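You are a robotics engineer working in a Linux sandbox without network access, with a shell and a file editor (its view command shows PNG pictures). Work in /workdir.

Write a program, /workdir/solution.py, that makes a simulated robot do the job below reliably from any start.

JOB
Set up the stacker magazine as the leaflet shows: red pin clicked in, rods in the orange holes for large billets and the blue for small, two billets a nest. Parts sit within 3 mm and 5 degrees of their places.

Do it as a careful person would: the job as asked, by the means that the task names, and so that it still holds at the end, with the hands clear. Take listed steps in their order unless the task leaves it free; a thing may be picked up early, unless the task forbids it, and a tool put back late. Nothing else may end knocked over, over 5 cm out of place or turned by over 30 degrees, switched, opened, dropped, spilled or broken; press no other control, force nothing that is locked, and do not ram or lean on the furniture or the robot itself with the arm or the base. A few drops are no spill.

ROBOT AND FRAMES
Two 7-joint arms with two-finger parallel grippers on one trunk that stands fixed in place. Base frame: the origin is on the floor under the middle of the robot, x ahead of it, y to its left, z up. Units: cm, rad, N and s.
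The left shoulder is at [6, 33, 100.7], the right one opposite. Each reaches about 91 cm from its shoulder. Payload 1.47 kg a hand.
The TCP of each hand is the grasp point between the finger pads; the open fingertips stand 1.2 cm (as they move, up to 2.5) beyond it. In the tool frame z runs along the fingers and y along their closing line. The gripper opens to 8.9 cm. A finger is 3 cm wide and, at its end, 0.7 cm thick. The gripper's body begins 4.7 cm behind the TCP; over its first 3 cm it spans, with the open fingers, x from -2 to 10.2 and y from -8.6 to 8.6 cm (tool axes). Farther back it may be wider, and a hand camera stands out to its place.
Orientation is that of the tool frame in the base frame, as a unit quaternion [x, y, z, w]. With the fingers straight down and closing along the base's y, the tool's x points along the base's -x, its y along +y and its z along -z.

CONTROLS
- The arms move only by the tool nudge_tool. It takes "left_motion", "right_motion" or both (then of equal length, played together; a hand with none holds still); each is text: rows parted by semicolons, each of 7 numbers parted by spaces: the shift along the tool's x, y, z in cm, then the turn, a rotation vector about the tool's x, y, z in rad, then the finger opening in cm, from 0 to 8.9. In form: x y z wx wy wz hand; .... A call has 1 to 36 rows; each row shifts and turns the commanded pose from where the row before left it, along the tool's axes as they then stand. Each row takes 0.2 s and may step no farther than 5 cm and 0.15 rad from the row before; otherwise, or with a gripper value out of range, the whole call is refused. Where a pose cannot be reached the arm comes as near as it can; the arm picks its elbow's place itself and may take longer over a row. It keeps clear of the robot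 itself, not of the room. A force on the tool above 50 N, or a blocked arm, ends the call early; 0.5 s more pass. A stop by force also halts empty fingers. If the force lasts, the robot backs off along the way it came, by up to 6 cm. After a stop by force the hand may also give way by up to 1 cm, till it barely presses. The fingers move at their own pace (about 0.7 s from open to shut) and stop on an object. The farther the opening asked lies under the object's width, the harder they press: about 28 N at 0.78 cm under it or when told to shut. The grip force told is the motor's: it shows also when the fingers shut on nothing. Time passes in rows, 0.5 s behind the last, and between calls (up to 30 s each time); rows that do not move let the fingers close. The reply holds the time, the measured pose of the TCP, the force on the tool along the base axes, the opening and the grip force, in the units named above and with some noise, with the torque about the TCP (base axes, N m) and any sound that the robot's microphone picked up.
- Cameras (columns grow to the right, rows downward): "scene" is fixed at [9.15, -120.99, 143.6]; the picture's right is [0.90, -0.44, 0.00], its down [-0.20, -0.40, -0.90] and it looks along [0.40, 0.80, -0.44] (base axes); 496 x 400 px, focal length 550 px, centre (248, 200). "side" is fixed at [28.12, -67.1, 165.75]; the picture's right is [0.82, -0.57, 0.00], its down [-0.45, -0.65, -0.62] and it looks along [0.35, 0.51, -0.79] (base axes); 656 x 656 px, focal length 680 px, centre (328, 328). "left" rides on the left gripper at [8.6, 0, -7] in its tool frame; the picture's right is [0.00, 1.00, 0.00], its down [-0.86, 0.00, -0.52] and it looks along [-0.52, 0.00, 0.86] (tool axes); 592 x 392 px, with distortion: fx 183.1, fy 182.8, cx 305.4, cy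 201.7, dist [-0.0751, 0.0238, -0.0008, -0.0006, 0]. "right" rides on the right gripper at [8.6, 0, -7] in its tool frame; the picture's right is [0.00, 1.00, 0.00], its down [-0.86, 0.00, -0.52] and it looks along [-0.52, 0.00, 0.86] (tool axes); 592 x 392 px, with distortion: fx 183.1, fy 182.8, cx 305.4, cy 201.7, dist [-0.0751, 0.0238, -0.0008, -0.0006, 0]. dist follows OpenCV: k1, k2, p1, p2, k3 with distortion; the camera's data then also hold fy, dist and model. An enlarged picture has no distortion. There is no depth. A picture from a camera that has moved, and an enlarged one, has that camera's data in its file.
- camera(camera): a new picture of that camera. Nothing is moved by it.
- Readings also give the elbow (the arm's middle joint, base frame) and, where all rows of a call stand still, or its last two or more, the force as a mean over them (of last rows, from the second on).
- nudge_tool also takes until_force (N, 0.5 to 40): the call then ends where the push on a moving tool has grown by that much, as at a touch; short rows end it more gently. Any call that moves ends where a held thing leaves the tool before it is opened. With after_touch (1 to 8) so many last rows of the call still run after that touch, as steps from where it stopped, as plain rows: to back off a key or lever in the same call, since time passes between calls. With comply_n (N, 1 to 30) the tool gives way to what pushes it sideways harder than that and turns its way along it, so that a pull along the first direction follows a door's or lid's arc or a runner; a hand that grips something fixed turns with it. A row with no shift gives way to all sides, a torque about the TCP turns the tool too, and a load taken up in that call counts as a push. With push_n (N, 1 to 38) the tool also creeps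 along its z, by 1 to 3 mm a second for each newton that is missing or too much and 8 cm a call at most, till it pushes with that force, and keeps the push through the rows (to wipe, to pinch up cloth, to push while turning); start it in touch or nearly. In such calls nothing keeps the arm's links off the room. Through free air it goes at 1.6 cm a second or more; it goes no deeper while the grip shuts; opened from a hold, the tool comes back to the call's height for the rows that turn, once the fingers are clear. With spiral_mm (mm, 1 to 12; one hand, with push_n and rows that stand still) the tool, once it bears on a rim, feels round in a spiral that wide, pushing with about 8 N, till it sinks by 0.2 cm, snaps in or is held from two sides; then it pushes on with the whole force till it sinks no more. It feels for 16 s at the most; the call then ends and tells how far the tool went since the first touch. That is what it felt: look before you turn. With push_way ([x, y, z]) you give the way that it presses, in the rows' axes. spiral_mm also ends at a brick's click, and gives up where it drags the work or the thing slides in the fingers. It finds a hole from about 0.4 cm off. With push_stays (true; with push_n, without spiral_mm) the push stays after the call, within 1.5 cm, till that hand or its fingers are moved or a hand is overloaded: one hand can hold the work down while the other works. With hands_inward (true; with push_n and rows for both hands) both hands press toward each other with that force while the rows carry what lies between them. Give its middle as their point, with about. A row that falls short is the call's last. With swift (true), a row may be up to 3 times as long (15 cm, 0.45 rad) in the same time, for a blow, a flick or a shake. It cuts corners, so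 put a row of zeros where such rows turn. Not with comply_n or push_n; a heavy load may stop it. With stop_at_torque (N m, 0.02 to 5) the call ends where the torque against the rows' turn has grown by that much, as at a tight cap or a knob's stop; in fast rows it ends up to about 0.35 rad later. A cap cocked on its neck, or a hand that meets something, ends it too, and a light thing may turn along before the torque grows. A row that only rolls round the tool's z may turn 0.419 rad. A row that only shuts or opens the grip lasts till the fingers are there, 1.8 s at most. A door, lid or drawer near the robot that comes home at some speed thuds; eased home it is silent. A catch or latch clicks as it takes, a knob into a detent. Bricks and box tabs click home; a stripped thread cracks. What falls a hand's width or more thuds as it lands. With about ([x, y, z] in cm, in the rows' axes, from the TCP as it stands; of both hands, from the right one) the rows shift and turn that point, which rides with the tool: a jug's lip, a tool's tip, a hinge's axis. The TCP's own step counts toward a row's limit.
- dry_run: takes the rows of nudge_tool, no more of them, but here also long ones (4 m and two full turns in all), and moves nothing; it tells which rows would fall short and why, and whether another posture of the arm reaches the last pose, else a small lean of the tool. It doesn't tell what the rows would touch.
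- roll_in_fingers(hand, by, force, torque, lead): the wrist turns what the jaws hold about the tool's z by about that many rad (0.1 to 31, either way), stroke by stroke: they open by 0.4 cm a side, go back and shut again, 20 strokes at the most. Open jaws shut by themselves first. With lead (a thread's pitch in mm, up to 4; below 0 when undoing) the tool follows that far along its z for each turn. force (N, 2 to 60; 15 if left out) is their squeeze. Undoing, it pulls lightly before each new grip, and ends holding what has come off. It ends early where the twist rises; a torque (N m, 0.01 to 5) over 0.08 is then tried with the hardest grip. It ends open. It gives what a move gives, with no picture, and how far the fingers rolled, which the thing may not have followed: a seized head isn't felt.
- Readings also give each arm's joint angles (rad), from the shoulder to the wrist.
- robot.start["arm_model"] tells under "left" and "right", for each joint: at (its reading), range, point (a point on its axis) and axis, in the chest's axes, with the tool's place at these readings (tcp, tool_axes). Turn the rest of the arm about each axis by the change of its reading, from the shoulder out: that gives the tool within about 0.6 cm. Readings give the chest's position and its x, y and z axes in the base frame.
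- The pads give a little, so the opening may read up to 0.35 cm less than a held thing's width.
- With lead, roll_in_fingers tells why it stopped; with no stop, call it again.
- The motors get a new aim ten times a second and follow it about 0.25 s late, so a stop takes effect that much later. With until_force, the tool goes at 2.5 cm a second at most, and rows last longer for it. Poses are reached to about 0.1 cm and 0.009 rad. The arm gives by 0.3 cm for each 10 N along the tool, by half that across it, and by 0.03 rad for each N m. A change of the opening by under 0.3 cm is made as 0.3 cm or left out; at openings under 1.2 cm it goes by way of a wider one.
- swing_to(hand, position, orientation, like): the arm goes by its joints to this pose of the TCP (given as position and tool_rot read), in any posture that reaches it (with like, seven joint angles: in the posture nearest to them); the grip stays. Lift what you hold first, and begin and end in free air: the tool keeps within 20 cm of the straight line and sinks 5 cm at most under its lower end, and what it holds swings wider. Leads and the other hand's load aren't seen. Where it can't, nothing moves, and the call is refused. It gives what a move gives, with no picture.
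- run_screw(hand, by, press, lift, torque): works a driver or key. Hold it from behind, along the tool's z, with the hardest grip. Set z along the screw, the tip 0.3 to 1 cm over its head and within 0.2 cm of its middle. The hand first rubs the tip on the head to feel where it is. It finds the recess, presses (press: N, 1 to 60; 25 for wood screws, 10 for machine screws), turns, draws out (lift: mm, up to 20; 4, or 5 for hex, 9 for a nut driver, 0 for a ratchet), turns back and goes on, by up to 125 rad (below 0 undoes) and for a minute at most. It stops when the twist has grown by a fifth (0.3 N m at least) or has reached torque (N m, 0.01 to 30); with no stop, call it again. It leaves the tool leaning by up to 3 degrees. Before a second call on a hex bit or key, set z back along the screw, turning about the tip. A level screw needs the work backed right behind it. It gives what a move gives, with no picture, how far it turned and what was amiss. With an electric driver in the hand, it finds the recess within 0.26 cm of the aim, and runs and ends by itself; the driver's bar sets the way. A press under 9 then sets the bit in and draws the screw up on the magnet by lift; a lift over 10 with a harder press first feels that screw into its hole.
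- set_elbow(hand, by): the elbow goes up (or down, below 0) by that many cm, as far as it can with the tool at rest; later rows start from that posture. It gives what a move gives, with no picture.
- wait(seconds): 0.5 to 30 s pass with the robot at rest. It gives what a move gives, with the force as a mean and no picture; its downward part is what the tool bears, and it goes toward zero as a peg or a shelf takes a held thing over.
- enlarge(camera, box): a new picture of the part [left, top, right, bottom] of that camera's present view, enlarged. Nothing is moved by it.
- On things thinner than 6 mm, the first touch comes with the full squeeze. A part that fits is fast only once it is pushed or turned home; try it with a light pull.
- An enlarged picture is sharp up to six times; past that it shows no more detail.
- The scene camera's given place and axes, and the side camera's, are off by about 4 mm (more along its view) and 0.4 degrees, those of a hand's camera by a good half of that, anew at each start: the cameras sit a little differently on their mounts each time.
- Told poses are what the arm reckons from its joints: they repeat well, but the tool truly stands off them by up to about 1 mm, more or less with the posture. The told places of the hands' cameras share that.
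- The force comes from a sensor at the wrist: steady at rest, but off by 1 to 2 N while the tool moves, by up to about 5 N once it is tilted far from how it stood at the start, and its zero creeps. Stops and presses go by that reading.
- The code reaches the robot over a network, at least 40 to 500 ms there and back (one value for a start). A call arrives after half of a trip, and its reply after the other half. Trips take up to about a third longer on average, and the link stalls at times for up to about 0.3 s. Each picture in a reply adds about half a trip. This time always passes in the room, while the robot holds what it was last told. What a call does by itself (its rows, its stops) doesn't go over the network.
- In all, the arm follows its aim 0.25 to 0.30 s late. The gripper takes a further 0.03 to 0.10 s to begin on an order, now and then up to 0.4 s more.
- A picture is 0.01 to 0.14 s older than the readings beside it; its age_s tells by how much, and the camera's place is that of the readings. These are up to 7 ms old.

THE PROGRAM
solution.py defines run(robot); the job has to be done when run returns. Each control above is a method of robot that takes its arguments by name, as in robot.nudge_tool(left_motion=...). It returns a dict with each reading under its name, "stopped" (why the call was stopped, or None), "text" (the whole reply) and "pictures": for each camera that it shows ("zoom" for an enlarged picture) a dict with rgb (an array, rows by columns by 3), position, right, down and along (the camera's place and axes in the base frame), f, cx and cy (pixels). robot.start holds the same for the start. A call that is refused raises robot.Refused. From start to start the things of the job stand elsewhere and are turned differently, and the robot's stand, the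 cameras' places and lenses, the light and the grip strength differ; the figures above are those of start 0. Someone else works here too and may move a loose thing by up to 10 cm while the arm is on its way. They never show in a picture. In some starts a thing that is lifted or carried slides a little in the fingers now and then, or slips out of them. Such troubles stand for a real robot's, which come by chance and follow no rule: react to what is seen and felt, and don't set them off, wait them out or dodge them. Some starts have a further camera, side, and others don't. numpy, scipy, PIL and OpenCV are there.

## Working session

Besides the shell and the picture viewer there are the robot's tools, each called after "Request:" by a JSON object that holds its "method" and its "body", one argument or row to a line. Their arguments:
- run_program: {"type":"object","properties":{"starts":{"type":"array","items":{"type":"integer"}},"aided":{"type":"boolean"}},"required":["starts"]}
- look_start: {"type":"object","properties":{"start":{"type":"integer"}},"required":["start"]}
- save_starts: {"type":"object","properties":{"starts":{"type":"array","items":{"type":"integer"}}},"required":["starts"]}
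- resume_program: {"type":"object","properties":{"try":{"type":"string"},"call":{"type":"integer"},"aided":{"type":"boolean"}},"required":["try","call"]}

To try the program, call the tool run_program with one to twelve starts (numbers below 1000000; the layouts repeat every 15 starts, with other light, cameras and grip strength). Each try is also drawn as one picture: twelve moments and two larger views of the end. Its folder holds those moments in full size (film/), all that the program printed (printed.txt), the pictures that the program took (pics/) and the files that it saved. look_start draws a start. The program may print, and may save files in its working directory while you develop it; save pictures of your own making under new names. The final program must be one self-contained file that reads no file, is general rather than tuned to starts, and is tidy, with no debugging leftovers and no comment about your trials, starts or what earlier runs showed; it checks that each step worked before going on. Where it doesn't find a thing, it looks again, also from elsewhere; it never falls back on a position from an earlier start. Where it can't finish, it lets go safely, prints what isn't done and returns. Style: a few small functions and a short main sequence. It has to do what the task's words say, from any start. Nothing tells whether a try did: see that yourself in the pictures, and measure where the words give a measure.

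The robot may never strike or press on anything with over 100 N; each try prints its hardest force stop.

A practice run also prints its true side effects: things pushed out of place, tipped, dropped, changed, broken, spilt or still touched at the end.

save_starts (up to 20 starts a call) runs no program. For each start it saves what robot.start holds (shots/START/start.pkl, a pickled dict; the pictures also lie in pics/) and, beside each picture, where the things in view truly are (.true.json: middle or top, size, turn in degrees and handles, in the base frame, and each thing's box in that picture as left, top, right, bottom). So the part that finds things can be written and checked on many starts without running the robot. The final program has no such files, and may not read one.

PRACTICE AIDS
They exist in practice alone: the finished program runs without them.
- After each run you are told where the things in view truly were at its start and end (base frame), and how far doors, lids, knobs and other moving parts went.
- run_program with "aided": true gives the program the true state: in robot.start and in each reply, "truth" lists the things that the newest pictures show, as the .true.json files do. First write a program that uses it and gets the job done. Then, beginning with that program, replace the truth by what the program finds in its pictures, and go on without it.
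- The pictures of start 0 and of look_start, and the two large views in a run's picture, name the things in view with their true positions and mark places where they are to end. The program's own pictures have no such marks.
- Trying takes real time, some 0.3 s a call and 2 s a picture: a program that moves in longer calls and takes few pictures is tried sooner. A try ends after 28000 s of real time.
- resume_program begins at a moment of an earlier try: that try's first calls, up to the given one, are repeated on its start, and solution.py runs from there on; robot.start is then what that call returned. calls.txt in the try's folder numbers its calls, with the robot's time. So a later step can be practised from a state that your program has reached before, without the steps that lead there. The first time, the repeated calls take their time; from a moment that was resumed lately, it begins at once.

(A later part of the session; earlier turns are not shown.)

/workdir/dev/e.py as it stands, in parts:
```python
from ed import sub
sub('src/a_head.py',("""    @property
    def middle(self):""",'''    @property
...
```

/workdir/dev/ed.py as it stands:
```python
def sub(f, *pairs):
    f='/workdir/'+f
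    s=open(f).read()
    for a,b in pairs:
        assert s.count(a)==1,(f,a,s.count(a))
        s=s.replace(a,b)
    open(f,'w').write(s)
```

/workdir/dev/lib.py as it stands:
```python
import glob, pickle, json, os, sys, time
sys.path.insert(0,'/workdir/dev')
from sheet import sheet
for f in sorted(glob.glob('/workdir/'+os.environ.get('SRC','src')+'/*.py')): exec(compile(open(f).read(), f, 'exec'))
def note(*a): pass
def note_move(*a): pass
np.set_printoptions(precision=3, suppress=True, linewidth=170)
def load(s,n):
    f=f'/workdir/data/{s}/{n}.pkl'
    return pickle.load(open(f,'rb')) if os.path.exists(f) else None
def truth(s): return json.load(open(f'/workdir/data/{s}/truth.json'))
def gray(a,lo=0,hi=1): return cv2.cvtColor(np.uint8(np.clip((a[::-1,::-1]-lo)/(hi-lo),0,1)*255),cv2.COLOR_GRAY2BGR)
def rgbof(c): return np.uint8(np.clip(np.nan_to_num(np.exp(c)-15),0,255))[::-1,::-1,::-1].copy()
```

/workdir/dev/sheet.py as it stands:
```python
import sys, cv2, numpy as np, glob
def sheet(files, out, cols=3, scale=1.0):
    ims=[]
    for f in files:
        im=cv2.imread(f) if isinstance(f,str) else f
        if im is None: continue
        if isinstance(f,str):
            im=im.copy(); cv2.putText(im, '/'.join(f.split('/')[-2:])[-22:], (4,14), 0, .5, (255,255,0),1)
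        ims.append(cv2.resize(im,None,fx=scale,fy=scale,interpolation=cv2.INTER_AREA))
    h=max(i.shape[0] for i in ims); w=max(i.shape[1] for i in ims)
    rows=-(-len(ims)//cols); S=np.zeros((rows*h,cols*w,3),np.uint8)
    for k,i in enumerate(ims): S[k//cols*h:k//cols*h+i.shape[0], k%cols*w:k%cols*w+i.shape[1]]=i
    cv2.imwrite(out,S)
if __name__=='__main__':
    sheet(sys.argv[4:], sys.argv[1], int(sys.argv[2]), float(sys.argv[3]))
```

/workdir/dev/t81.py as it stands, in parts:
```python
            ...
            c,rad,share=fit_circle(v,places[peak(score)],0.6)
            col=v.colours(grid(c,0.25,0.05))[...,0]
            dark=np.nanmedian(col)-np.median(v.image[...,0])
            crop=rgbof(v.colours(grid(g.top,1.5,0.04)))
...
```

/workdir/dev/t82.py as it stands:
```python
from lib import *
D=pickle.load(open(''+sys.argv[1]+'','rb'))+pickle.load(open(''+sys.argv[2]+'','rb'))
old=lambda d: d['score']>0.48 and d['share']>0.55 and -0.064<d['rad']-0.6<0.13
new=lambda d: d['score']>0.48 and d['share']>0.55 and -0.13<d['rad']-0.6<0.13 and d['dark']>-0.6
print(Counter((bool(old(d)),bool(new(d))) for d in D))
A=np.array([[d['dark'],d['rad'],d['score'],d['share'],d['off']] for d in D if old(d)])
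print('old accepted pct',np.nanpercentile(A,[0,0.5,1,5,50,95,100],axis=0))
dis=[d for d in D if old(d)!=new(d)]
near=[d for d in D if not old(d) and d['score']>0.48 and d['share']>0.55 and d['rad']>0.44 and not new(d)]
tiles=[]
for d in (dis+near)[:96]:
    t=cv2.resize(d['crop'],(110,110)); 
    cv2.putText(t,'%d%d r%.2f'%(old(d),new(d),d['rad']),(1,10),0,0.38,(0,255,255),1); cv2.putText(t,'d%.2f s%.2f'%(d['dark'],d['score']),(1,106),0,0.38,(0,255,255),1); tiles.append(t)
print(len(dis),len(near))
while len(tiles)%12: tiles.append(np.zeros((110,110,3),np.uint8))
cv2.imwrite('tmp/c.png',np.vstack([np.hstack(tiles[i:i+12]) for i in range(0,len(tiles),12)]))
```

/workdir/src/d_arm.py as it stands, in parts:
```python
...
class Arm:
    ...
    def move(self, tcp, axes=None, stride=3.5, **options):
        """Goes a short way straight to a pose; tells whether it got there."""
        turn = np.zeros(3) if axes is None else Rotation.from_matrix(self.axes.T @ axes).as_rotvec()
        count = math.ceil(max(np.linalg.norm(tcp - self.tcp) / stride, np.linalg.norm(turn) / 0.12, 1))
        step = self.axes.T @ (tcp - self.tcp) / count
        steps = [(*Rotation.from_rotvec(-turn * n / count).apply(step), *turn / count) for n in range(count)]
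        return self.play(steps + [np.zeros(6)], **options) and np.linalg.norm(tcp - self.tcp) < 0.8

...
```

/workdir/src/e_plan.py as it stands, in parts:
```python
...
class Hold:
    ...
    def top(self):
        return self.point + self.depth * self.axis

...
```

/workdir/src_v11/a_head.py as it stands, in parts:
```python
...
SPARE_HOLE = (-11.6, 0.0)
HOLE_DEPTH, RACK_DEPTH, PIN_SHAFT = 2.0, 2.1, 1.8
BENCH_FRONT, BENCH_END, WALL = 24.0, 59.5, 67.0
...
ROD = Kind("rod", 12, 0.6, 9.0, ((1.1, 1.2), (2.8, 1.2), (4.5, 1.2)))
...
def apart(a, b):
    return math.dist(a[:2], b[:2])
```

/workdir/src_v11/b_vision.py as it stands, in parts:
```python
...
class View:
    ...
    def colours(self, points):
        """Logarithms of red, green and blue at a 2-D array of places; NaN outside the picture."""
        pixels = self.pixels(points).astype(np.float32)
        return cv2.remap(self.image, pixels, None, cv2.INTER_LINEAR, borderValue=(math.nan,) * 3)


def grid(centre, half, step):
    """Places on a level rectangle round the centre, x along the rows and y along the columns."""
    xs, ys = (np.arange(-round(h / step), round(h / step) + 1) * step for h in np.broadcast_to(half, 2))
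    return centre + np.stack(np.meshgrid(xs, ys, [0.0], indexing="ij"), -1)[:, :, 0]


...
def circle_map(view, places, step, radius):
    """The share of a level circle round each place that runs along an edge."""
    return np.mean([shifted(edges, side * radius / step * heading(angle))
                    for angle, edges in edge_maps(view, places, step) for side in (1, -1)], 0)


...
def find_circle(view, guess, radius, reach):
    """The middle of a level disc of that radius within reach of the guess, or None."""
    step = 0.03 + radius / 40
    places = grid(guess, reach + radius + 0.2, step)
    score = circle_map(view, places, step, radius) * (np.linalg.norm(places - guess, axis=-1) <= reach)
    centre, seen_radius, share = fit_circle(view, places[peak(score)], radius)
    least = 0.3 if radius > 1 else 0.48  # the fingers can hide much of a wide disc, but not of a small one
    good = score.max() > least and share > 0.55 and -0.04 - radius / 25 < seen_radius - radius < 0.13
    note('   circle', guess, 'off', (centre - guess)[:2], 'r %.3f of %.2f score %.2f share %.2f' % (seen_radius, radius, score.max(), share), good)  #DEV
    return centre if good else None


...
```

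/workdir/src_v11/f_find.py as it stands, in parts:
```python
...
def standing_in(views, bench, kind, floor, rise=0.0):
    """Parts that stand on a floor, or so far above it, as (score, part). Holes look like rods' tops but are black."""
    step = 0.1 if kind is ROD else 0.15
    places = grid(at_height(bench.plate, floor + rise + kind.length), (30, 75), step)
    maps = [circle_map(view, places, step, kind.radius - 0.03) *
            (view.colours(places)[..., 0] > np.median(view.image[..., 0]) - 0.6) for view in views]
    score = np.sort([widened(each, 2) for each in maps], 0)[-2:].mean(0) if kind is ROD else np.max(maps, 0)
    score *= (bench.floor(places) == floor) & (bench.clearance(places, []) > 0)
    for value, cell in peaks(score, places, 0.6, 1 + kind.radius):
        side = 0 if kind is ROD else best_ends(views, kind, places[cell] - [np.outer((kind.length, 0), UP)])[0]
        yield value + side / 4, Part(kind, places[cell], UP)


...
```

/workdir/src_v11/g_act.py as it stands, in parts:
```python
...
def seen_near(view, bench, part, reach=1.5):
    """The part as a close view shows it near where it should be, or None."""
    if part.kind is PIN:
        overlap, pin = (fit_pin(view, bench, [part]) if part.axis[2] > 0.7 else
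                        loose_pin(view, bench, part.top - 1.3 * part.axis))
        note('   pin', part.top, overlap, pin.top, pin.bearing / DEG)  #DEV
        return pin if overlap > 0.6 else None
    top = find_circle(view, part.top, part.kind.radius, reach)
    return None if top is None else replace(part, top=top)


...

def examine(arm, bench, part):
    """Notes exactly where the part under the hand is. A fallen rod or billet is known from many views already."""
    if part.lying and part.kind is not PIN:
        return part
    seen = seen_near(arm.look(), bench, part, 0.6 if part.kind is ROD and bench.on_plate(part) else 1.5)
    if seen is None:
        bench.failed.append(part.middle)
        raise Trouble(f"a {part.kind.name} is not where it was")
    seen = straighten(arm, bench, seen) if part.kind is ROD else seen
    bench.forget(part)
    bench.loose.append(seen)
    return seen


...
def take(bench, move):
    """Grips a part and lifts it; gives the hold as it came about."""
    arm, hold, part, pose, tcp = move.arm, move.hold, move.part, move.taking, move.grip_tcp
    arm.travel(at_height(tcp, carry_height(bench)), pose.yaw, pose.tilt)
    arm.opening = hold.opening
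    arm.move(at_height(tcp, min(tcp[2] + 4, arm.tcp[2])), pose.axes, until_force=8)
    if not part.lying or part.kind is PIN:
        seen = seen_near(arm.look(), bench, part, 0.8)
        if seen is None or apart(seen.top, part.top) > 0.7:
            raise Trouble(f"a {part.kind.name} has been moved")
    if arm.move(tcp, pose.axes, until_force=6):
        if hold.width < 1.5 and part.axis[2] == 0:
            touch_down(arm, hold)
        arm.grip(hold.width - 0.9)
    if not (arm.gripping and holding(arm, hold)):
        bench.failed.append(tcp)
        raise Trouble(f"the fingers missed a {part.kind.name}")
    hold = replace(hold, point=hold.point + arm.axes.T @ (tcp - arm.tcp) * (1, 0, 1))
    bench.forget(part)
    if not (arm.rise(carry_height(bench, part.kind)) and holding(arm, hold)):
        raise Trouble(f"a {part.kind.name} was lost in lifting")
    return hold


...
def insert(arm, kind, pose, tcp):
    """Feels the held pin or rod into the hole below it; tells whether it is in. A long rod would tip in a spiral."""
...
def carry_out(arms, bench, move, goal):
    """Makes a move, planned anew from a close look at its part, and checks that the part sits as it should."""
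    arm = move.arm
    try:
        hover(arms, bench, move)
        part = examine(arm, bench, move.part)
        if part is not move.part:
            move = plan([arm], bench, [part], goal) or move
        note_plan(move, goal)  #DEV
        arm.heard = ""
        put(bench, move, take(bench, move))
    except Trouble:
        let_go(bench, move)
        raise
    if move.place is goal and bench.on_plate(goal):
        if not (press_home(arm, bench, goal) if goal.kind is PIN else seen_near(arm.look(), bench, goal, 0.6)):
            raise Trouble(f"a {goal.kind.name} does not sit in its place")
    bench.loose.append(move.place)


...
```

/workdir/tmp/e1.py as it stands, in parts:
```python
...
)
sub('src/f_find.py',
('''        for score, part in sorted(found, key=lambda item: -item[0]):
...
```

View /workdir/tmp/c.png

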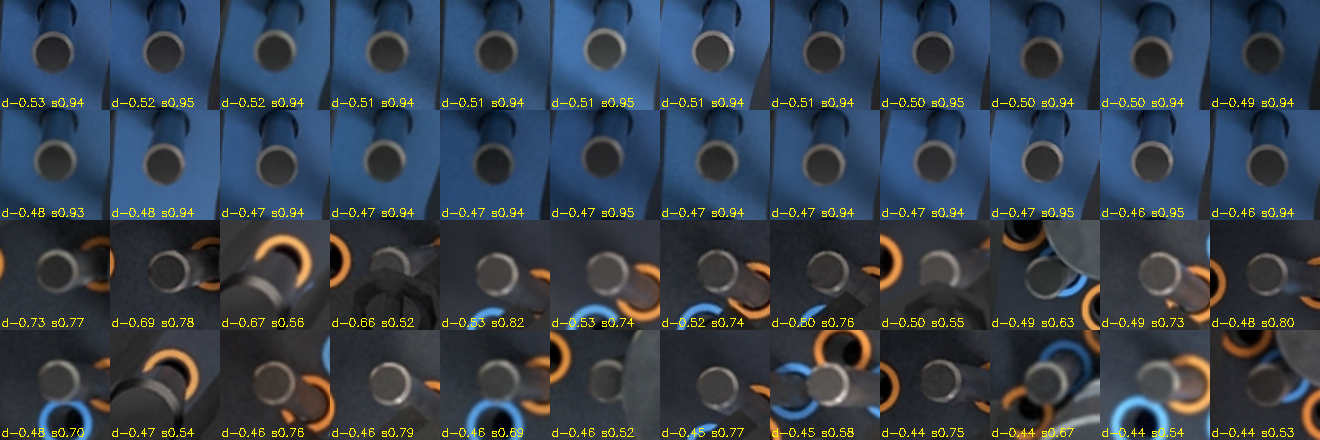

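```bash
cd /workdir && cat dev/ed.py dev/mkres.py && python - <<'EOF'
import sys; sys.path.insert(0,'dev')
from ed import sub
sub('src/b_vision.py',
('''        return cv2.remap(self.image, pixels, None, cv2.INTER_LINEAR, borderValue=(math.nan,) * 3)
''','''        return cv2.remap(self.image, pixels, None, cv2.INTER_LINEAR, borderValue=(math.nan,) * 3)

    def darkness(self, places):
        """How much darker than most of the picture some places are. It tells a hole from a rod's top."""
        return np.median(self.image[..., 0]) - self.colours(places)[..., 0]
'''),
('''    good = score.max() > least and share > 0.55 and -0.04 - radius / 25 < seen_radius - radius < 0.13
''','''    good = score.max() > least and share > 0.55 and -CHAMFER - 0.03 - radius / 150 < seen_radius - radius < 0.13
'''))
sub('src/a_head.py',('HOLE_DEPTH, RACK_DEPTH, PIN_SHAFT = 2.0, 2.1, 1.8','HOLE_DEPTH, RACK_DEPTH, PIN_SHAFT, CHAMFER = 2.0, 2.1, 1.8, 0.1'))
sub('src/f_find.py',
('''    """Parts that stand on a floor, or so far above it, as (score, part). Holes look like rods' tops but are black."""''',
 '''    """Parts that stand on a floor, or so far above it, as (score, part)."""'''),
('''    maps = [circle_map(view, places, step, kind.radius - 0.03) *
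            (view.colours(places)[..., 0] > np.median(view.image[..., 0]) - 0.6) for view in views]
''','''    maps = [circle_map(view, places, step, kind.radius - 0.03) * (view.darkness(places) < 0.6) for view in views]
'''))
sub('src/g_act.py',
('''    return None if top is None else replace(part, top=top)
''','''    if top is None or part.kind is ROD and np.median(view.darkness(grid(top, 0.25, 0.05))) > 0.8:
        return None
    return replace(part, top=top)
'''),
('''def examine(arm, bench, part):
    """Notes exactly where the part under the hand is. A fallen rod or billet is known from many views already."""
''','''def examine(bench, move):
    """Notes exactly where the part under the hand is. A fallen rod or billet is known from many views already."""
    arm, part = move.arm, move.part
'''),
('''        bench.failed.append(part.middle)
''','''        bench.failed += [part.middle, move.grip_tcp]
'''),
('''        if seen is None or apart(seen.top, part.top) > 0.7:
''','''        if seen is None or apart(seen.top, part.top) > 0.7:
            bench.failed.append(tcp)
'''),
('examine(arm, bench, move.part)','examine(bench, move)'))
EOF
grep -n "examine" src/*.py dev/build.py dev/mode_* 2>/dev/null | head; sed -i 's/d\[.dark.\]>-0.6/d["dark"]>-0.8/; s/-0.13<d/-0.134<d/' dev/t82.py; python dev/t82.py tmp/c1.pkl tmp/c2.pkl
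```

```text
def sub(f, *pairs):
    f='/workdir/'+f
    s=open(f).read()
    for a,b in pairs:
        assert s.count(a)==1,(f,a,s.count(a))
        s=s.replace(a,b)
    open(f,'w').write(s)
import pickle,subprocess,sys,numpy as np
d=pickle.load(open('tmp/w.pkl','rb'))
subprocess.run([sys.executable,'dev/build.py'])
def plain(x):
    if isinstance(x,np.ndarray): return x.tolist()
    if isinstance(x,dict): return {k:plain(v) for k,v in x.items()}
    if isinstance(x,(list,tuple)): return [plain(v) for v in x]
    return x
open('solution.py','a').write('''
_R = %r
def run(robot):
    robot = Recorder(robot); arms = [Arm(robot, "left"), Arm(robot, "right")]; K = {k.name: k for k in KINDS}
    bench = Bench(np.array(_R['plate'])); bench.rack, bench.leaflet = np.array(_R['rack']), tuple(map(np.array, _R['leaflet']))
    bench.loose = [Part(K[k], np.array(t), np.array(a)) for k, t, a in _R['placed'] + _R['loose']]
    for a in arms: a.mount = np.array(_R['mounts'][a.side]); a.keep_from(bench.plate[1] + WALL); a.opening = a.width
    goals = list(places_to_fill(bench, [LARGE, SMALL, LARGE])); bench.note_placed(goals)
    survey(arms, bench)
    with reported(robot): fill(arms, bench, goals, goals[%d])
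    for a in busy_first(arms): a.park()
''' % (plain(d), int(sys.argv[1])))
src/g_act.py:46:def examine(bench, move):
src/g_act.py:202:        part = examine(bench, move)
Counter({(True, True): 939, (False, False): 753, (False, True): 43, (True, False): 31})
old accepted pct [[-1.484  0.536  0.483  0.567  0.003]
 [-1.316  0.543  0.49   0.597  0.008]
 [-1.15   0.546  0.502  0.617  0.014]
 [-0.484  0.569  0.548  0.7    0.027]
 [ 0.016  0.607  0.711  0.917  0.105]
 [ 0.515  0.643  0.85   1.     0.246]
 [ 1.199  0.728  0.957  1.     0.853]]
74 117
```

View /workdir/tmp/c.png

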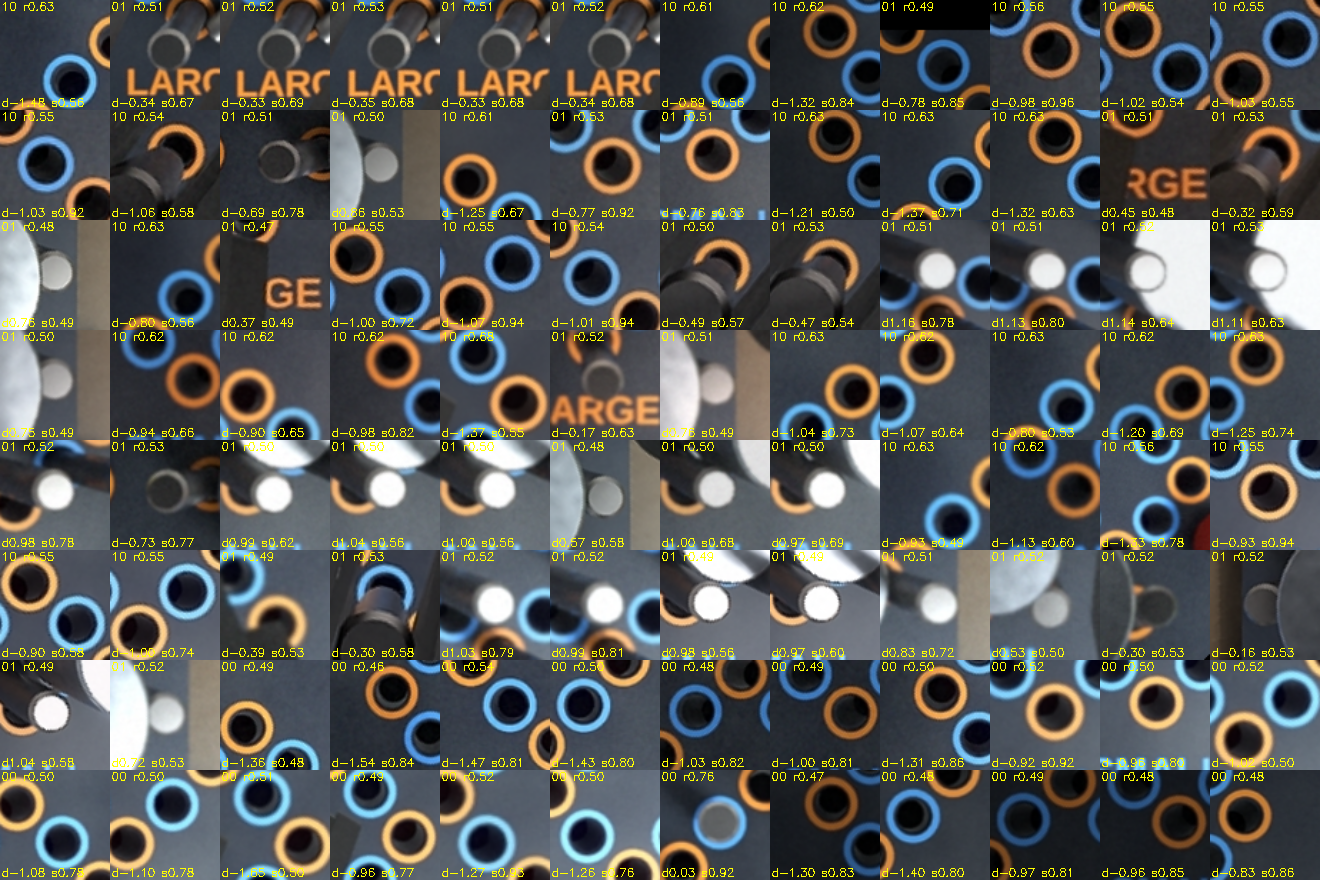

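```bash
cd /workdir && sed -i "s/col=v.colours(grid(c,0.25,0.05))\[...,0\]/col=v.colours(grid(c,0.25,0.05))[...,0]/; s/dark=np.nanmedian(col)-np.median(v.image\[...,0\])/dark=np.quantile(col,0.15)-np.median(v.image[...,0])/" dev/t81.py && (python dev/t81.py tmp/c1.pkl runs/049_start43[6-9] runs/049_start44[45] > tmp/c1.txt 2>&1 & python dev/t81.py tmp/c2.pkl runs/049_start44[0-3] runs/049_start44[67] > tmp/c2.txt 2>&1; wait); cat > dev/t85.py <<'EOF'
from lib import *
P=pickle.load(open('tmp/c1.pkl','rb'))+pickle.load(open('tmp/c2.pkl','rb'))
G=sorted([d for d in P if d['score']>0.48 and d['share']>0.55 and 0.466<d['rad']<0.73 and -1.08<d['dark']<-0.56],key=lambda d:d['dark'])
print(len(P),len(G))
tiles=[]
for d in G[:72]:
    t=cv2.resize(d['crop'],(100,100)); cv2.putText(t,'d%.2f r%.2f'%(d['dark'],d['rad']),(1,96),0,0.38,(0,255,255),1); tiles.append(t)
while len(tiles)%12: tiles.append(np.zeros((100,100,3),np.uint8))
cv2.imwrite('tmp/c.png',np.vstack([np.hstack(tiles[i:i+12]) for i in range(0,len(tiles),12)]))
EOF
python dev/t85.py
```

```text
2682 34
```

View /workdir/tmp/c.png

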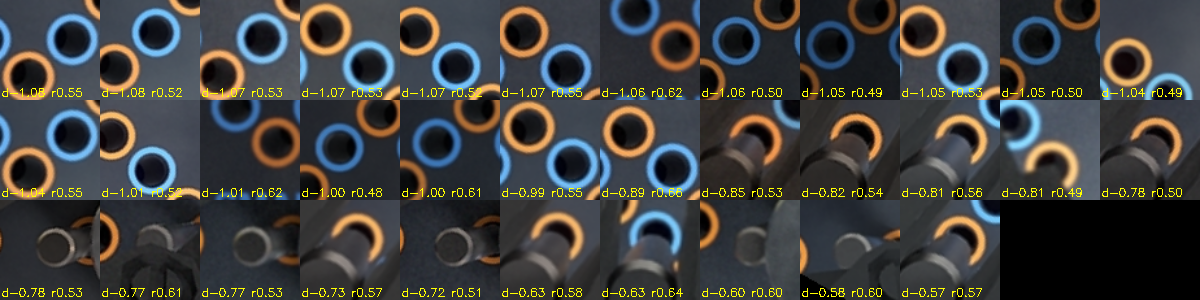

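```bash
cd /workdir && python - <<'EOF'
import sys; sys.path.insert(0,'dev')
from ed import sub
sub('src/g_act.py',('np.median(view.darkness(grid(top, 0.25, 0.05))) > 0.8','np.quantile(view.darkness(grid(top, 0.25, 0.05)), 0.85) > 0.9'))
EOF
python dev/mkres.py 12 && tail -n 12 solution.py | cut -c1-200
```

```text
1577 lines
    _TR[id(shot)] = _S.get('last') or []; _note_shot(arm, shot)

_R = {'plate': [71.97463258507929, -8.531883098284563, 77.2395024575024, 0.0005844024476055084], 'rack': [69.97463258507929, 23.868116901715435, 76.5395024575024, 0.0], 'leaflet': [[-53.51902624516906
def run(robot):
    robot = Recorder(robot); arms = [Arm(robot, "left"), Arm(robot, "right")]; K = {k.name: k for k in KINDS}
    bench = Bench(np.array(_R['plate'])); bench.rack, bench.leaflet = np.array(_R['rack']), tuple(map(np.array, _R['leaflet']))
    bench.loose = [Part(K[k], np.array(t), np.array(a)) for k, t, a in _R['placed'] + _R['loose']]
    for a in arms: a.mount = np.array(_R['mounts'][a.side]); a.keep_from(bench.plate[1] + WALL); a.opening = a.width
    goals = list(places_to_fill(bench, [LARGE, SMALL, LARGE])); bench.note_placed(goals)
    survey(arms, bench)
    with reported(robot): fill(arms, bench, goals, goals[12])
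    for a in busy_first(arms): a.park()
```

Request:
{"method": "resume_program", "body": {
  "try": "049_start436",
  "call": 307
}}

```text
start 436: the program ran to its end; ended at 1131 s after 392 calls; force stops 0; side effects: none; picture: runs/050_start436/film.png
truly, at the start (base frame, cm): guide rod middle [63.1, 28.6, 78.9], turned -90.0 degrees; guide rod middle [63.1, 24.0, 78.9], turned -90.0 degrees; guide rod middle [63.1, 19.4, 78.9], turned -90.0 degrees; guide rod middle [67.7, 28.6, 78.9], turned -90.0 degrees; guide rod middle [67.7, 24.0, 78.9], turned -90.0 degrees; guide rod middle [67.7, 19.4, 78.9], turned -90.0 degrees; guide rod middle [72.3, 28.6, 78.9], turned -90.0 degrees; guide rod middle [72.3, 24.0, 78.9], turned -90.0 degrees; guide rod middle [72.3, 19.4, 78.9], turned -90.0 degrees; guide rod middle [76.9, 28.6, 78.9], turned -90.0 degrees; guide rod middle [76.9, 24.0, 78.9], turned -90.0 degrees; guide rod middle [76.9, 19.4, 78.9], turned -90.0 degrees; large billet middle [83.4, -45.8, 76.0], turned 48.0 degrees; small billet middle [72.1, -52.2, 76.0], turned 49.0 degrees; large billet middle [55.2, -19.1, 76.0], turned -25.0 degrees; large billet middle [69.0, -42.0, 76.0], turned -150.0 degrees
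truly, at the end (base frame, cm): guide rod middle [73.8, -10.3, 79.7], turned -89.0 degrees; guide rod middle [70.2, -10.3, 79.7], turned -90.0 degrees; guide rod middle [75.3, -20.1, 79.7], turned 18.0 degrees; guide rod middle [68.7, -20.0, 79.7], turned -111.0 degrees; guide rod middle [72.0, -23.4, 79.7], turned 172.0 degrees; guide rod middle [72.0, -16.7, 79.7], turned -136.0 degrees; guide rod middle [72.0, -0.4, 79.7], turned -115.0 degrees; guide rod middle [73.8, -6.7, 79.7], turned -112.0 degrees; guide rod middle [70.2, -6.8, 79.7], turned -76.0 degrees; guide rod middle [75.3, 2.9, 79.7], turned -104.0 degrees; guide rod middle [72.0, 6.3, 79.7], turned -105.0 degrees; guide rod middle [68.7, 2.9, 79.7], turned -88.0 degrees; large billet middle [83.4, -45.8, 76.0], turned 48.0 degrees; small billet middle [72.1, -52.2, 76.0], turned 49.0 degrees; large billet middle [55.2, -19.1, 76.0], turned -25.0 degrees; large billet middle [69.0, -42.0, 76.0], turned -150.0 degrees
Looking again: a rod is not where it was
Looking again: a rod does not sit in its place
```

```bash
cd /workdir && cat dev/lg.sh; grep -n -E "TROUBLE|DIG|PLAN|FOUND|STRAIGHTEN|circle|put:|eased" runs/050_start436/log.txt | cut -c1-210 | head -90
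```

```text
#!/bin/bash
# lg.sh run from to [width]
sed -n "$2,$3p" runs/$1/log.txt | sed -E 's/ (left|right) joints allow a turn about the tool.s z of: \[[^]]*\]//; s/^ +#/#/; s/  +/ /g; s/\[ /[/g; s/(left|right) hand out of reach, approached as far as the arm can/OOR/' | cut -c1-${4:-200}
41:FOUND rod 0.95 [70.55 -1.56 77.84] b124 e0
44:DIG [70.55 -1.56 77.84] [array([68.63,  2.97, 84.24])]
47:   circle [68.63  2.97 84.24] off [ 0.13 -0.11] r 0.610 of 0.60 score 0.76 share 0.90 True
52:   circle [68.77  2.86 84.24] off [-0.09  0.01] r 0.516 of 0.60 score 0.68 share 0.77 True
63:   put: short by [ 0.06  0.02 -0.01]
87:   put: short by [-0.01  0.05 -0.37]
98:   circle [76.87 28.47 83.44] off [ 0.11 -0.09] r 0.600 of 0.60 score 0.94 share 1.00 True
103:   circle [76.99 28.38 83.44] off [0. 0.] r 0.597 of 0.60 score 0.95 share 1.00 True
114:   put: short by [ 0.14  0.02 -0.03]
118:   circle [68.63  2.97 84.24] off [ 0.13 -0.11] r 0.611 of 0.60 score 0.74 share 0.82 True
123:   circle [63.07 28.47 83.44] off [-0.13 -0.01] r 0.448 of 0.60 score 0.78 share 1.00 False
124:TROUBLE a rod is not where it was
167:FOUND rod 0.8 [57.38 35.14 76.19] b-96 e23
181:   put: short by [0.13 0.04 0.06]
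206:   put: short by [0.1  0.01 1.8 ]
214:   eased: short by [-0.03  0.    1.75]
218:   put: short by [-0.26 -0.11  1.75]
226:   eased: short by [-0.35 -0.11  1.73]
230:   put: short by [0.39 0.04 1.67]
237:   eased: short by [0.28 0.05 1.66]
241:   put: short by [-0.44 -0.16  1.67]
248:   eased: short by [-0.64 -0.15  1.62]
252:   put: short by [0.67 0.17 1.62]
260:   eased: short by [0.47 0.1  1.51]
264:   put: short by [-0.83 -0.17  1.5 ]
271:   eased: short by [-0.93 -0.25  1.43]
275:   put: short by [0.98 0.23 1.39]
283:   eased: short by [0.67 0.19 1.23]
287:   put: short by [-1.21 -0.28  1.08]
302:   eased: short by [-1.49 -0.37 -0.73]
306:   circle [ 75.32 -20.03  84.24] off [ 0.3 -0.6] r 0.603 of 0.60 score 0.22 share 0.55 False
307:TROUBLE a rod does not sit in its place
351:FOUND rod 0.97 [ 75.54 -18.96  77.84] b-177 e0
374:   put: short by [0.06 0.01 2.03]
395:   eased: short by [-0.06  0.01  0.07]
399:   circle [ 75.32 -20.03  84.24] off [-0.14  0.03] r 0.600 of 0.60 score 0.84 share 1.00 True
407:   circle [67.67 19.17 83.44] off [0.12 0.14] r 0.610 of 0.60 score 0.91 share 0.95 True
412:   circle [67.8  19.31 83.44] off [ 0.03 -0.02] r 0.598 of 0.60 score 0.93 share 1.00 True
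424:   put: short by [ 0.07  0.02 -0.03]
428:   circle [ 71.98 -16.7   84.24] off [ 0.14 -0.21] r 0.675 of 0.60 score 0.71 share 0.72 True
434:   circle [67.77 23.87 83.44] off [-0.    0.02] r 0.613 of 0.60 score 0.93 share 1.00 True
438:   circle [67.77 23.89 83.44] off [0.02 0.03] r 0.615 of 0.60 score 0.94 share 1.00 True
451:   put: short by [ 0.02 -0.01  0.01]
455:   circle [ 71.98 -23.37  84.24] off [ 0.02 -0.1 ] r 0.620 of 0.60 score 0.75 share 0.77 True
460:   circle [68.17 27.57 83.44] off [-0.01 -0.02] r 0.601 of 0.60 score 0.93 share 1.00 True
461:STRAIGHTEN [68.16 27.54 83.44] [67.67 28.47 83.44]
469:   circle [67.67 28.47 83.44] off [0.12 0.19] r 0.599 of 0.60 score 0.93 share 1.00 True
475:   circle [67.8  28.66 83.44] off [-0.03 -0.02] r 0.601 of 0.60 score 0.93 share 0.97 True
487:   put: short by [ 0.02  0.   -0.02]
491:   circle [ 68.65 -20.03  84.24] off [ 0.16 -0.17] r 0.687 of 0.60 score 0.64 share 0.70 True
```

```bash
cd /workdir && dev/lg.sh 050_start436 64 97 230; echo ...; dev/lg.sh 050_start436 167 222 230; cat dev/pk.py; ls runs/050_start436 | tr '\n' ' '
```

```text
#46 t560 l [76.38 28.48 83.25] y-0 t30 w2.13/2.1 F [-0. 0. 0.] E31
#47 t561 l [76.31 28.46 90.63] y0 t30 w2.13/2.1 F [0. 0. 0.] E31
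#48 t564 l [76.34 28.45 94.7 ] y0 t30 w2.13/2.1 F [0. 0. 0.] E31
#49 t566 l [34. 32.94 107.71] y-0 t0 w2.13/2.1 F [0. 0. 0.] {'swing': 0.01} E33
#50 t567 r [51.13 -15.69 99.27] y71 t-6 w8.89/8.9 F [0. -0. 0.] {'swing': 0.06} E-31
#51 t569 r [68.29 1.61 91.03] y148 t-25 w8.89/8.9 F [0. 0. 0.] {'swing': 0.03} E-18
MOVE right rod [68.07 2.2 77.84] y148 t-25 w 1.2 -> [63.07 28.47 83.44] y45 t65 rise 0.0 cost 15.01 real 750
#52 t573 r [68.25 1.46 84.44] y148 t-25 w3.39/3.4 F [0. -0. 0.] {'until_force': 8} E-18
#53 t575 r [68.29 1.43 80.36] y148 t-25 w3.39/3.4 F [-0. -0. 0.] {'until_force': 6} E-17
#54 t577 r [68.35 1.53 80.07] y148 t-25 w3.39/3.4 F [0. -0. 1.] {'until_force': 3} E-17 stopped in row 7 (right hand): the force on the tool changed by as much as was asked
 touch_down stopped in row 7 (right hand): the force on the tool changed by as much as was asked; the commanded pose now lies on the row's line, as far along as the tool got [0.06 0.1 -0.29] 0.03
#55 t578 r [68.35 1.5 80.18] y148 t-25 w3.39/3.4 F [0. -0. -0.] E-17
#56 t579 r [68.29 1.3 80.27] y147 t-25 w1.29/0.3 F [-3. -3. 3.] E-17
#57 t581 r [68.22 1.33 94.66] y148 t-25 w1.19/0.3 F [0. -0. -0.] E-18
#58 t582 r [66.54 7.66 94.76] y130 t-13 w1.19/0.3 F [0. -0. -1.] {'swing': 0.02} E-20
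#59 t584 r [64.78 14.01 94.8 ] y97 t14 w1.19/0.3 F [1. -0. -0.] {'swing': 0.02} E-19
#60 t585 r [61.36 26.76 94.77] y45 t65 w1.19/0.3 F [1. -0. -1.] {'swing': 0.01} E-13
#61 t586 r [61.4 26.79 94.84] y45 t65 w1.19/0.3 F [1. -0. -0.] E-13
#62 shot right
 aim: held off (tool) [0. 0. 0.] drift [0. 0. 0.]
#63 t588 r [61.31 26.7 94.81] y45 t65 w1.19/0.3 F [1. -0. -0.] E-13
#64 t592 r [61.39 26.76 85.38] y45 t65 w1.19/0.3 F [1. -0. 0.] {'until_force': 8} E-11
#65 t594 r [61.35 26.8 82.31] y45 t65 w1.19/0.3 F [1. -0. -0.] {'until_force': 8} E-11
 put: short by [-0.01 0.05 -0.37]
#66 t595 r [61.35 26.81 82.33] y45 t65 w2.13/2.1 F [1. -0. 1.] E-11
#67 t596 r [61.37 26.74 91.09] y45 t65 w2.13/2.1 F [1. -0. 0.] E-12
#68 t598 r [61.33 26.71 94.62] y45 t65 w2.13/2.1 F [1. -0. 0.] E-13
#69 t600 r [54.54 11.74 97.87] y36 t48 w2.13/2.1 F [1. -0. 1.] {'swing': 0.01} E-24
#70 t601 r [47.65 -3.13 101.22] y23 t32 w2.13/2.1 F [0. 0. 0.] {'swing': 0.01} E-34
#71 t603 r [40.81 -18.14 104.46] y9 t17 w2.13/2.1 F [0. 0. 0.] {'swing': 0.02} E-38
#72 t604 r [33.93 -33.05 107.75] y-0 t0 w2.13/2.1 F [0. -0. 0.] {'swing': 0.01} E-33
#73 t606 l [76.31 28.45 90.99] y0 t30 w2.13/2.1 F [0. 0. 0.] {'swing': 0.0} E31
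#74 t607 l [76.31 28.44 91.03] y0 t30 w4.72/4.7 F [0. 0. -0.] E31
#75 shot left
...
FOUND rod 0.8 [57.38 35.14 76.19] b-96 e23
stock rod 0 0.90 0.89 0.89 0.88 0.86 0.86 0.86 0.84 0.83 0.81 0.80 0.80 0.80 0.80
SURVEYED 12 missing [0, 0, 0, 0] odd []
#128 t713 r [34.02 -33.01 107.69] y0 t-0 w8.89/8.9 F [0. 0. 1.] {'swing': 0.0} E-33
#129 t715 l [57.79 38.47 91.05] y84 t5 w8.86/8.9 F [-0. -0. 0.] {'swing': 0.01} E34
MOVE left rod [57.8 39.26 74.42] y84 t5 w 1.2 -> [57.47 -13.04 74.64] y-90 t28 rise 0.5 cost 5.88 STAGE real 1050
#130 t720 l [57.68 38.57 80.9 ] y84 t5 w2.73/2.7 F [0. 0. 0.] {'until_force': 8} E34
#131 t723 l [57.7 38.67 76.94] y84 t5 w2.73/2.7 F [0. 0. 0.] {'until_force': 6} E34
#132 t725 l [57.69 38.68 76.96] y84 t5 w1.19/0.3 F [-0. 0. 1.] E34
#133 t727 l [57.73 38.68 94.92] y84 t5 w1.19/0.3 F [0. 0. -1.] E34
#134 t729 l [57.58 13.57 94.84] y-5 t6 w1.19/0.3 F [0. 0. -1.] {'swing': 0.05} E30
#135 t731 l [57.47 -11.52 94.87] y-90 t28 w1.19/0.3 F [0. 0. -0.] {'swing': 0.04} E23
#136 t732 l [57.49 -11.52 94.84] y-90 t28 w1.19/0.3 F [0. 0. -1.] E23
#137 t740 l [57.6 -11.47 77.3 ] y-90 t28 w1.19/0.3 F [0. -0. 1.] {'until_force': 6} E21
 put: short by [0.13 0.04 0.06]
#138 t741 l [57.57 -11.46 77.2 ] y-90 t28 w2.13/2.1 F [0. 0. 0.] E21
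#139 t743 l [57.62 -11.44 91.12] y-90 t28 w2.13/2.1 F [-0. 0. 0.] E23
#140 t746 l [57.66 -11.37 94.69] y-90 t28 w2.13/2.1 F [0. 0. 0.] E23
#141 t748 l [45.84 10.87 101.24] y-49 t12 w2.13/2.1 F [0. 0. 0.] {'swing': 0.06} E33
#142 t750 l [34.09 32.94 107.73] y-0 t0 w2.13/2.1 F [0. 0. 0.] {'swing': 0.0} E33
#143 t752 r [45.8 -18.91 99.32] y44 t-6 w8.89/8.9 F [0. 0. 0.] {'swing': 0.03} E-32
#144 t754 r [57.47 -4.97 90.99] y90 t-15 w8.89/8.9 F [-0. -0. 0.] {'swing': 0.01} E-22
MOVE right rod [57.47 -4.04 74.64] y90 t-15 w 1.2 -> [75.32 -20.03 84.24] y15 t75 rise 0.0 cost 5.81 real 1088
#145 t759 r [57.45 -4.71 81.2 ] y90 t-15 w2.69/2.7 F [-0. -0. 0.] {'until_force': 8} E-20
#146 t762 r [57.48 -4.87 77.13] y90 t-15 w2.69/2.7 F [-0. -0. 0.] {'until_force': 6} E-20
#147 t763 r [57.49 -4.86 76.79] y90 t-15 w2.69/2.7 F [-0. -0. 1.] {'until_force': 3} E-20 stopped in row 5 (right hand): the force on the tool changed by as much as was asked
 touch_down stopped in row 5 (right hand): the force on the tool changed by as much as was asked; the commanded pose now lies on the row's line, as far along as the tool got [0.01 0.01 -0.34] -0.0
#148 t764 r [57.48 -4.86 76.79] y90 t-15 w2.69/2.7 F [0. 0. 0.] E-20
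#149 t766 r [57.49 -4.86 76.81] y90 t-15 w1.19/0.3 F [0. -0. 0.] E-20
#150 t768 r [57.5 -4.81 94.86] y90 t-15 w1.19/0.3 F [-0. -0. -1.] E-22
#151 t769 r [61.49 -8.71 94.94] y73 t3 w1.19/0.3 F [-0. 0. -0.] {'swing': 0.01} E-27
#152 t770 r [65.43 -12.75 94.79] y50 t27 w1.19/0.3 F [0. 0. -0.] {'swing': 0.01} E-29
#153 t773 r [73.29 -20.58 94.87] y15 t75 w1.19/0.3 F [-0. -0. -0.] {'swing': 0.04} E-31
#154 t773 r [73.28 -20.58 94.89] y15 t75 w1.19/0.3 F [0. -0. -1.] E-31
#155 shot right
 aim: held off (tool) [0. 0. 0.] drift [0. 0. 0.]
#156 t775 r [73.1 -20.61 94.88] y15 t75 w1.19/0.3 F [0. -0. -1.] E-31
#157 t779 r [73.25 -20.59 86.07] y15 t75 w1.19/0.3 F [0. -0. -0.] {'until_force': 8} E-30
#158 t781 r [73.32 -20.58 85.23] y15 t75 w1.19/0.3 F [0. -0. 0.] {'until_force': 8} E-30 stopped in row 1 (right hand): the force on the tool changed by as much as was asked
 put: short by [0.1 0.01 1.8 ]
#159 t782 r [73.29 -20.53 85.23] y15 t75 w1.19/0.3 F [0. -0. 3.] E-30
#160 t783 r [73.31 -20.54 85.22] y15 t75 w1.19/0.3 F [-1. -1. 4.] E-30
#161 t784 r [73.29 -20.56 85.21] y15 t75 w1.19/0.3 F [-0. 0. 5.] E-30
#162 t785 r [73.28 -20.53 85.19] y15 t76 w1.19/0.3 F [-1. -1. 8.] E-30
#163 t787 r [73.25 -20.55 85.18] y15 t76 w1.19/0.3 F [-1. -1. 9.] E-30
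#164 t788 r [73.21 -20.58 85.16] y15 t76 w1.19/0.3 F [-1. -1. 10.] E-30
#165 t789 r [73.19 -20.59 85.18] y15 t75 w1.19/0.3 F [-0. -0. 3.] E-30
 eased: short by [-0.03 0. 1.75]
#166 t790 r [73.19 -20.57 85.92] y15 t75 w1.19/0.3 F [0. -0. -1.] E-30
#167 t791 r [72.91 -20.66 86.13] y15 t75 w1.19/0.3 F [0. -0. -1.] {'until_force': 8} E-30
#168 t792 r [72.96 -20.7 85.18] y15 t76 w1.19/0.3 F [1. -0. 1.] {'until_force': 8} E-30 stopped in row 1 (right hand): the force on the tool changed by as much as was asked
 put: short by [-0.26 -0.11 1.75]
#169 t794 r [72.99 -20.7 85.19] y15 t75 w1.19/0.3 F [0. -1. 3.] E-30
#170 t795 r [72.97 -20.68 85.18] y15 t75 w1.19/0.3 F [0. -1. 4.] E-30
#171 t796 r [72.99 -20.69 85.18] y15 t75 w1.19/0.3 F [-1. -1. 6.] E-30
#172 t797 r [72.93 -20.7 85.15] y15 t76 w1.19/0.3 F [-0. -1. 7.] E-30
import sys,pickle,cv2,numpy as np
sys.path.insert(0,'/workdir/dev')
from sheet import sheet
# usage: pk.py out cols scale run n1 n2 ...
out,cols,scale,run=sys.argv[1:5]
ims=[]
for n in sys.argv[5:]:
    d=pickle.load(open(f'{run}/s{int(n):03d}.pkl','rb')); im=d['rgb'][...,::-1].copy(); cv2.putText(im,n,(5,22),0,.8,(255,255,0),2); ims.append(im)
sheet(ims,out,int(cols),float(scale))
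b031.pkl b127.pkl b276.pkl calls.txt film film.png log.txt pics printed.txt s002.pkl s004.pkl s010.pkl s012.pkl s014.pkl s016.pkl s019.pkl s021.pkl s023.pkl s025.pkl s029.pkl s031.pkl s033.pkl s036.pkl s042.pkl s062.pkl s075.pkl s078.pkl s084.pkl s090.pkl s094.pkl s099.pkl s101.pkl s105.pkl s107.pkl s109.pkl s111.pkl s116.pkl s118.pkl s120.pkl s122.pkl s125.pkl s127.pkl s155.pkl s242.pkl s247.pkl s249.pkl s255.pkl s257.pkl s259.pkl s261.pkl s264.pkl s266.pkl s268.pkl s270.pkl s274.pkl s276.pkl s290.pkl s316.pkl s323.pkl s326.pkl s333.pkl s339.pkl s344.pkl s346.pkl s354.pkl s360.pkl s364.pkl s371.pkl s375.pkl s382.pkl s388.pkl solution.py 
```

```bash
cd /workdir && python dev/pk.py tmp/p.png 3 0.85 runs/050_start436 62 75 155 242 290 316
```

```text
(no output)
```

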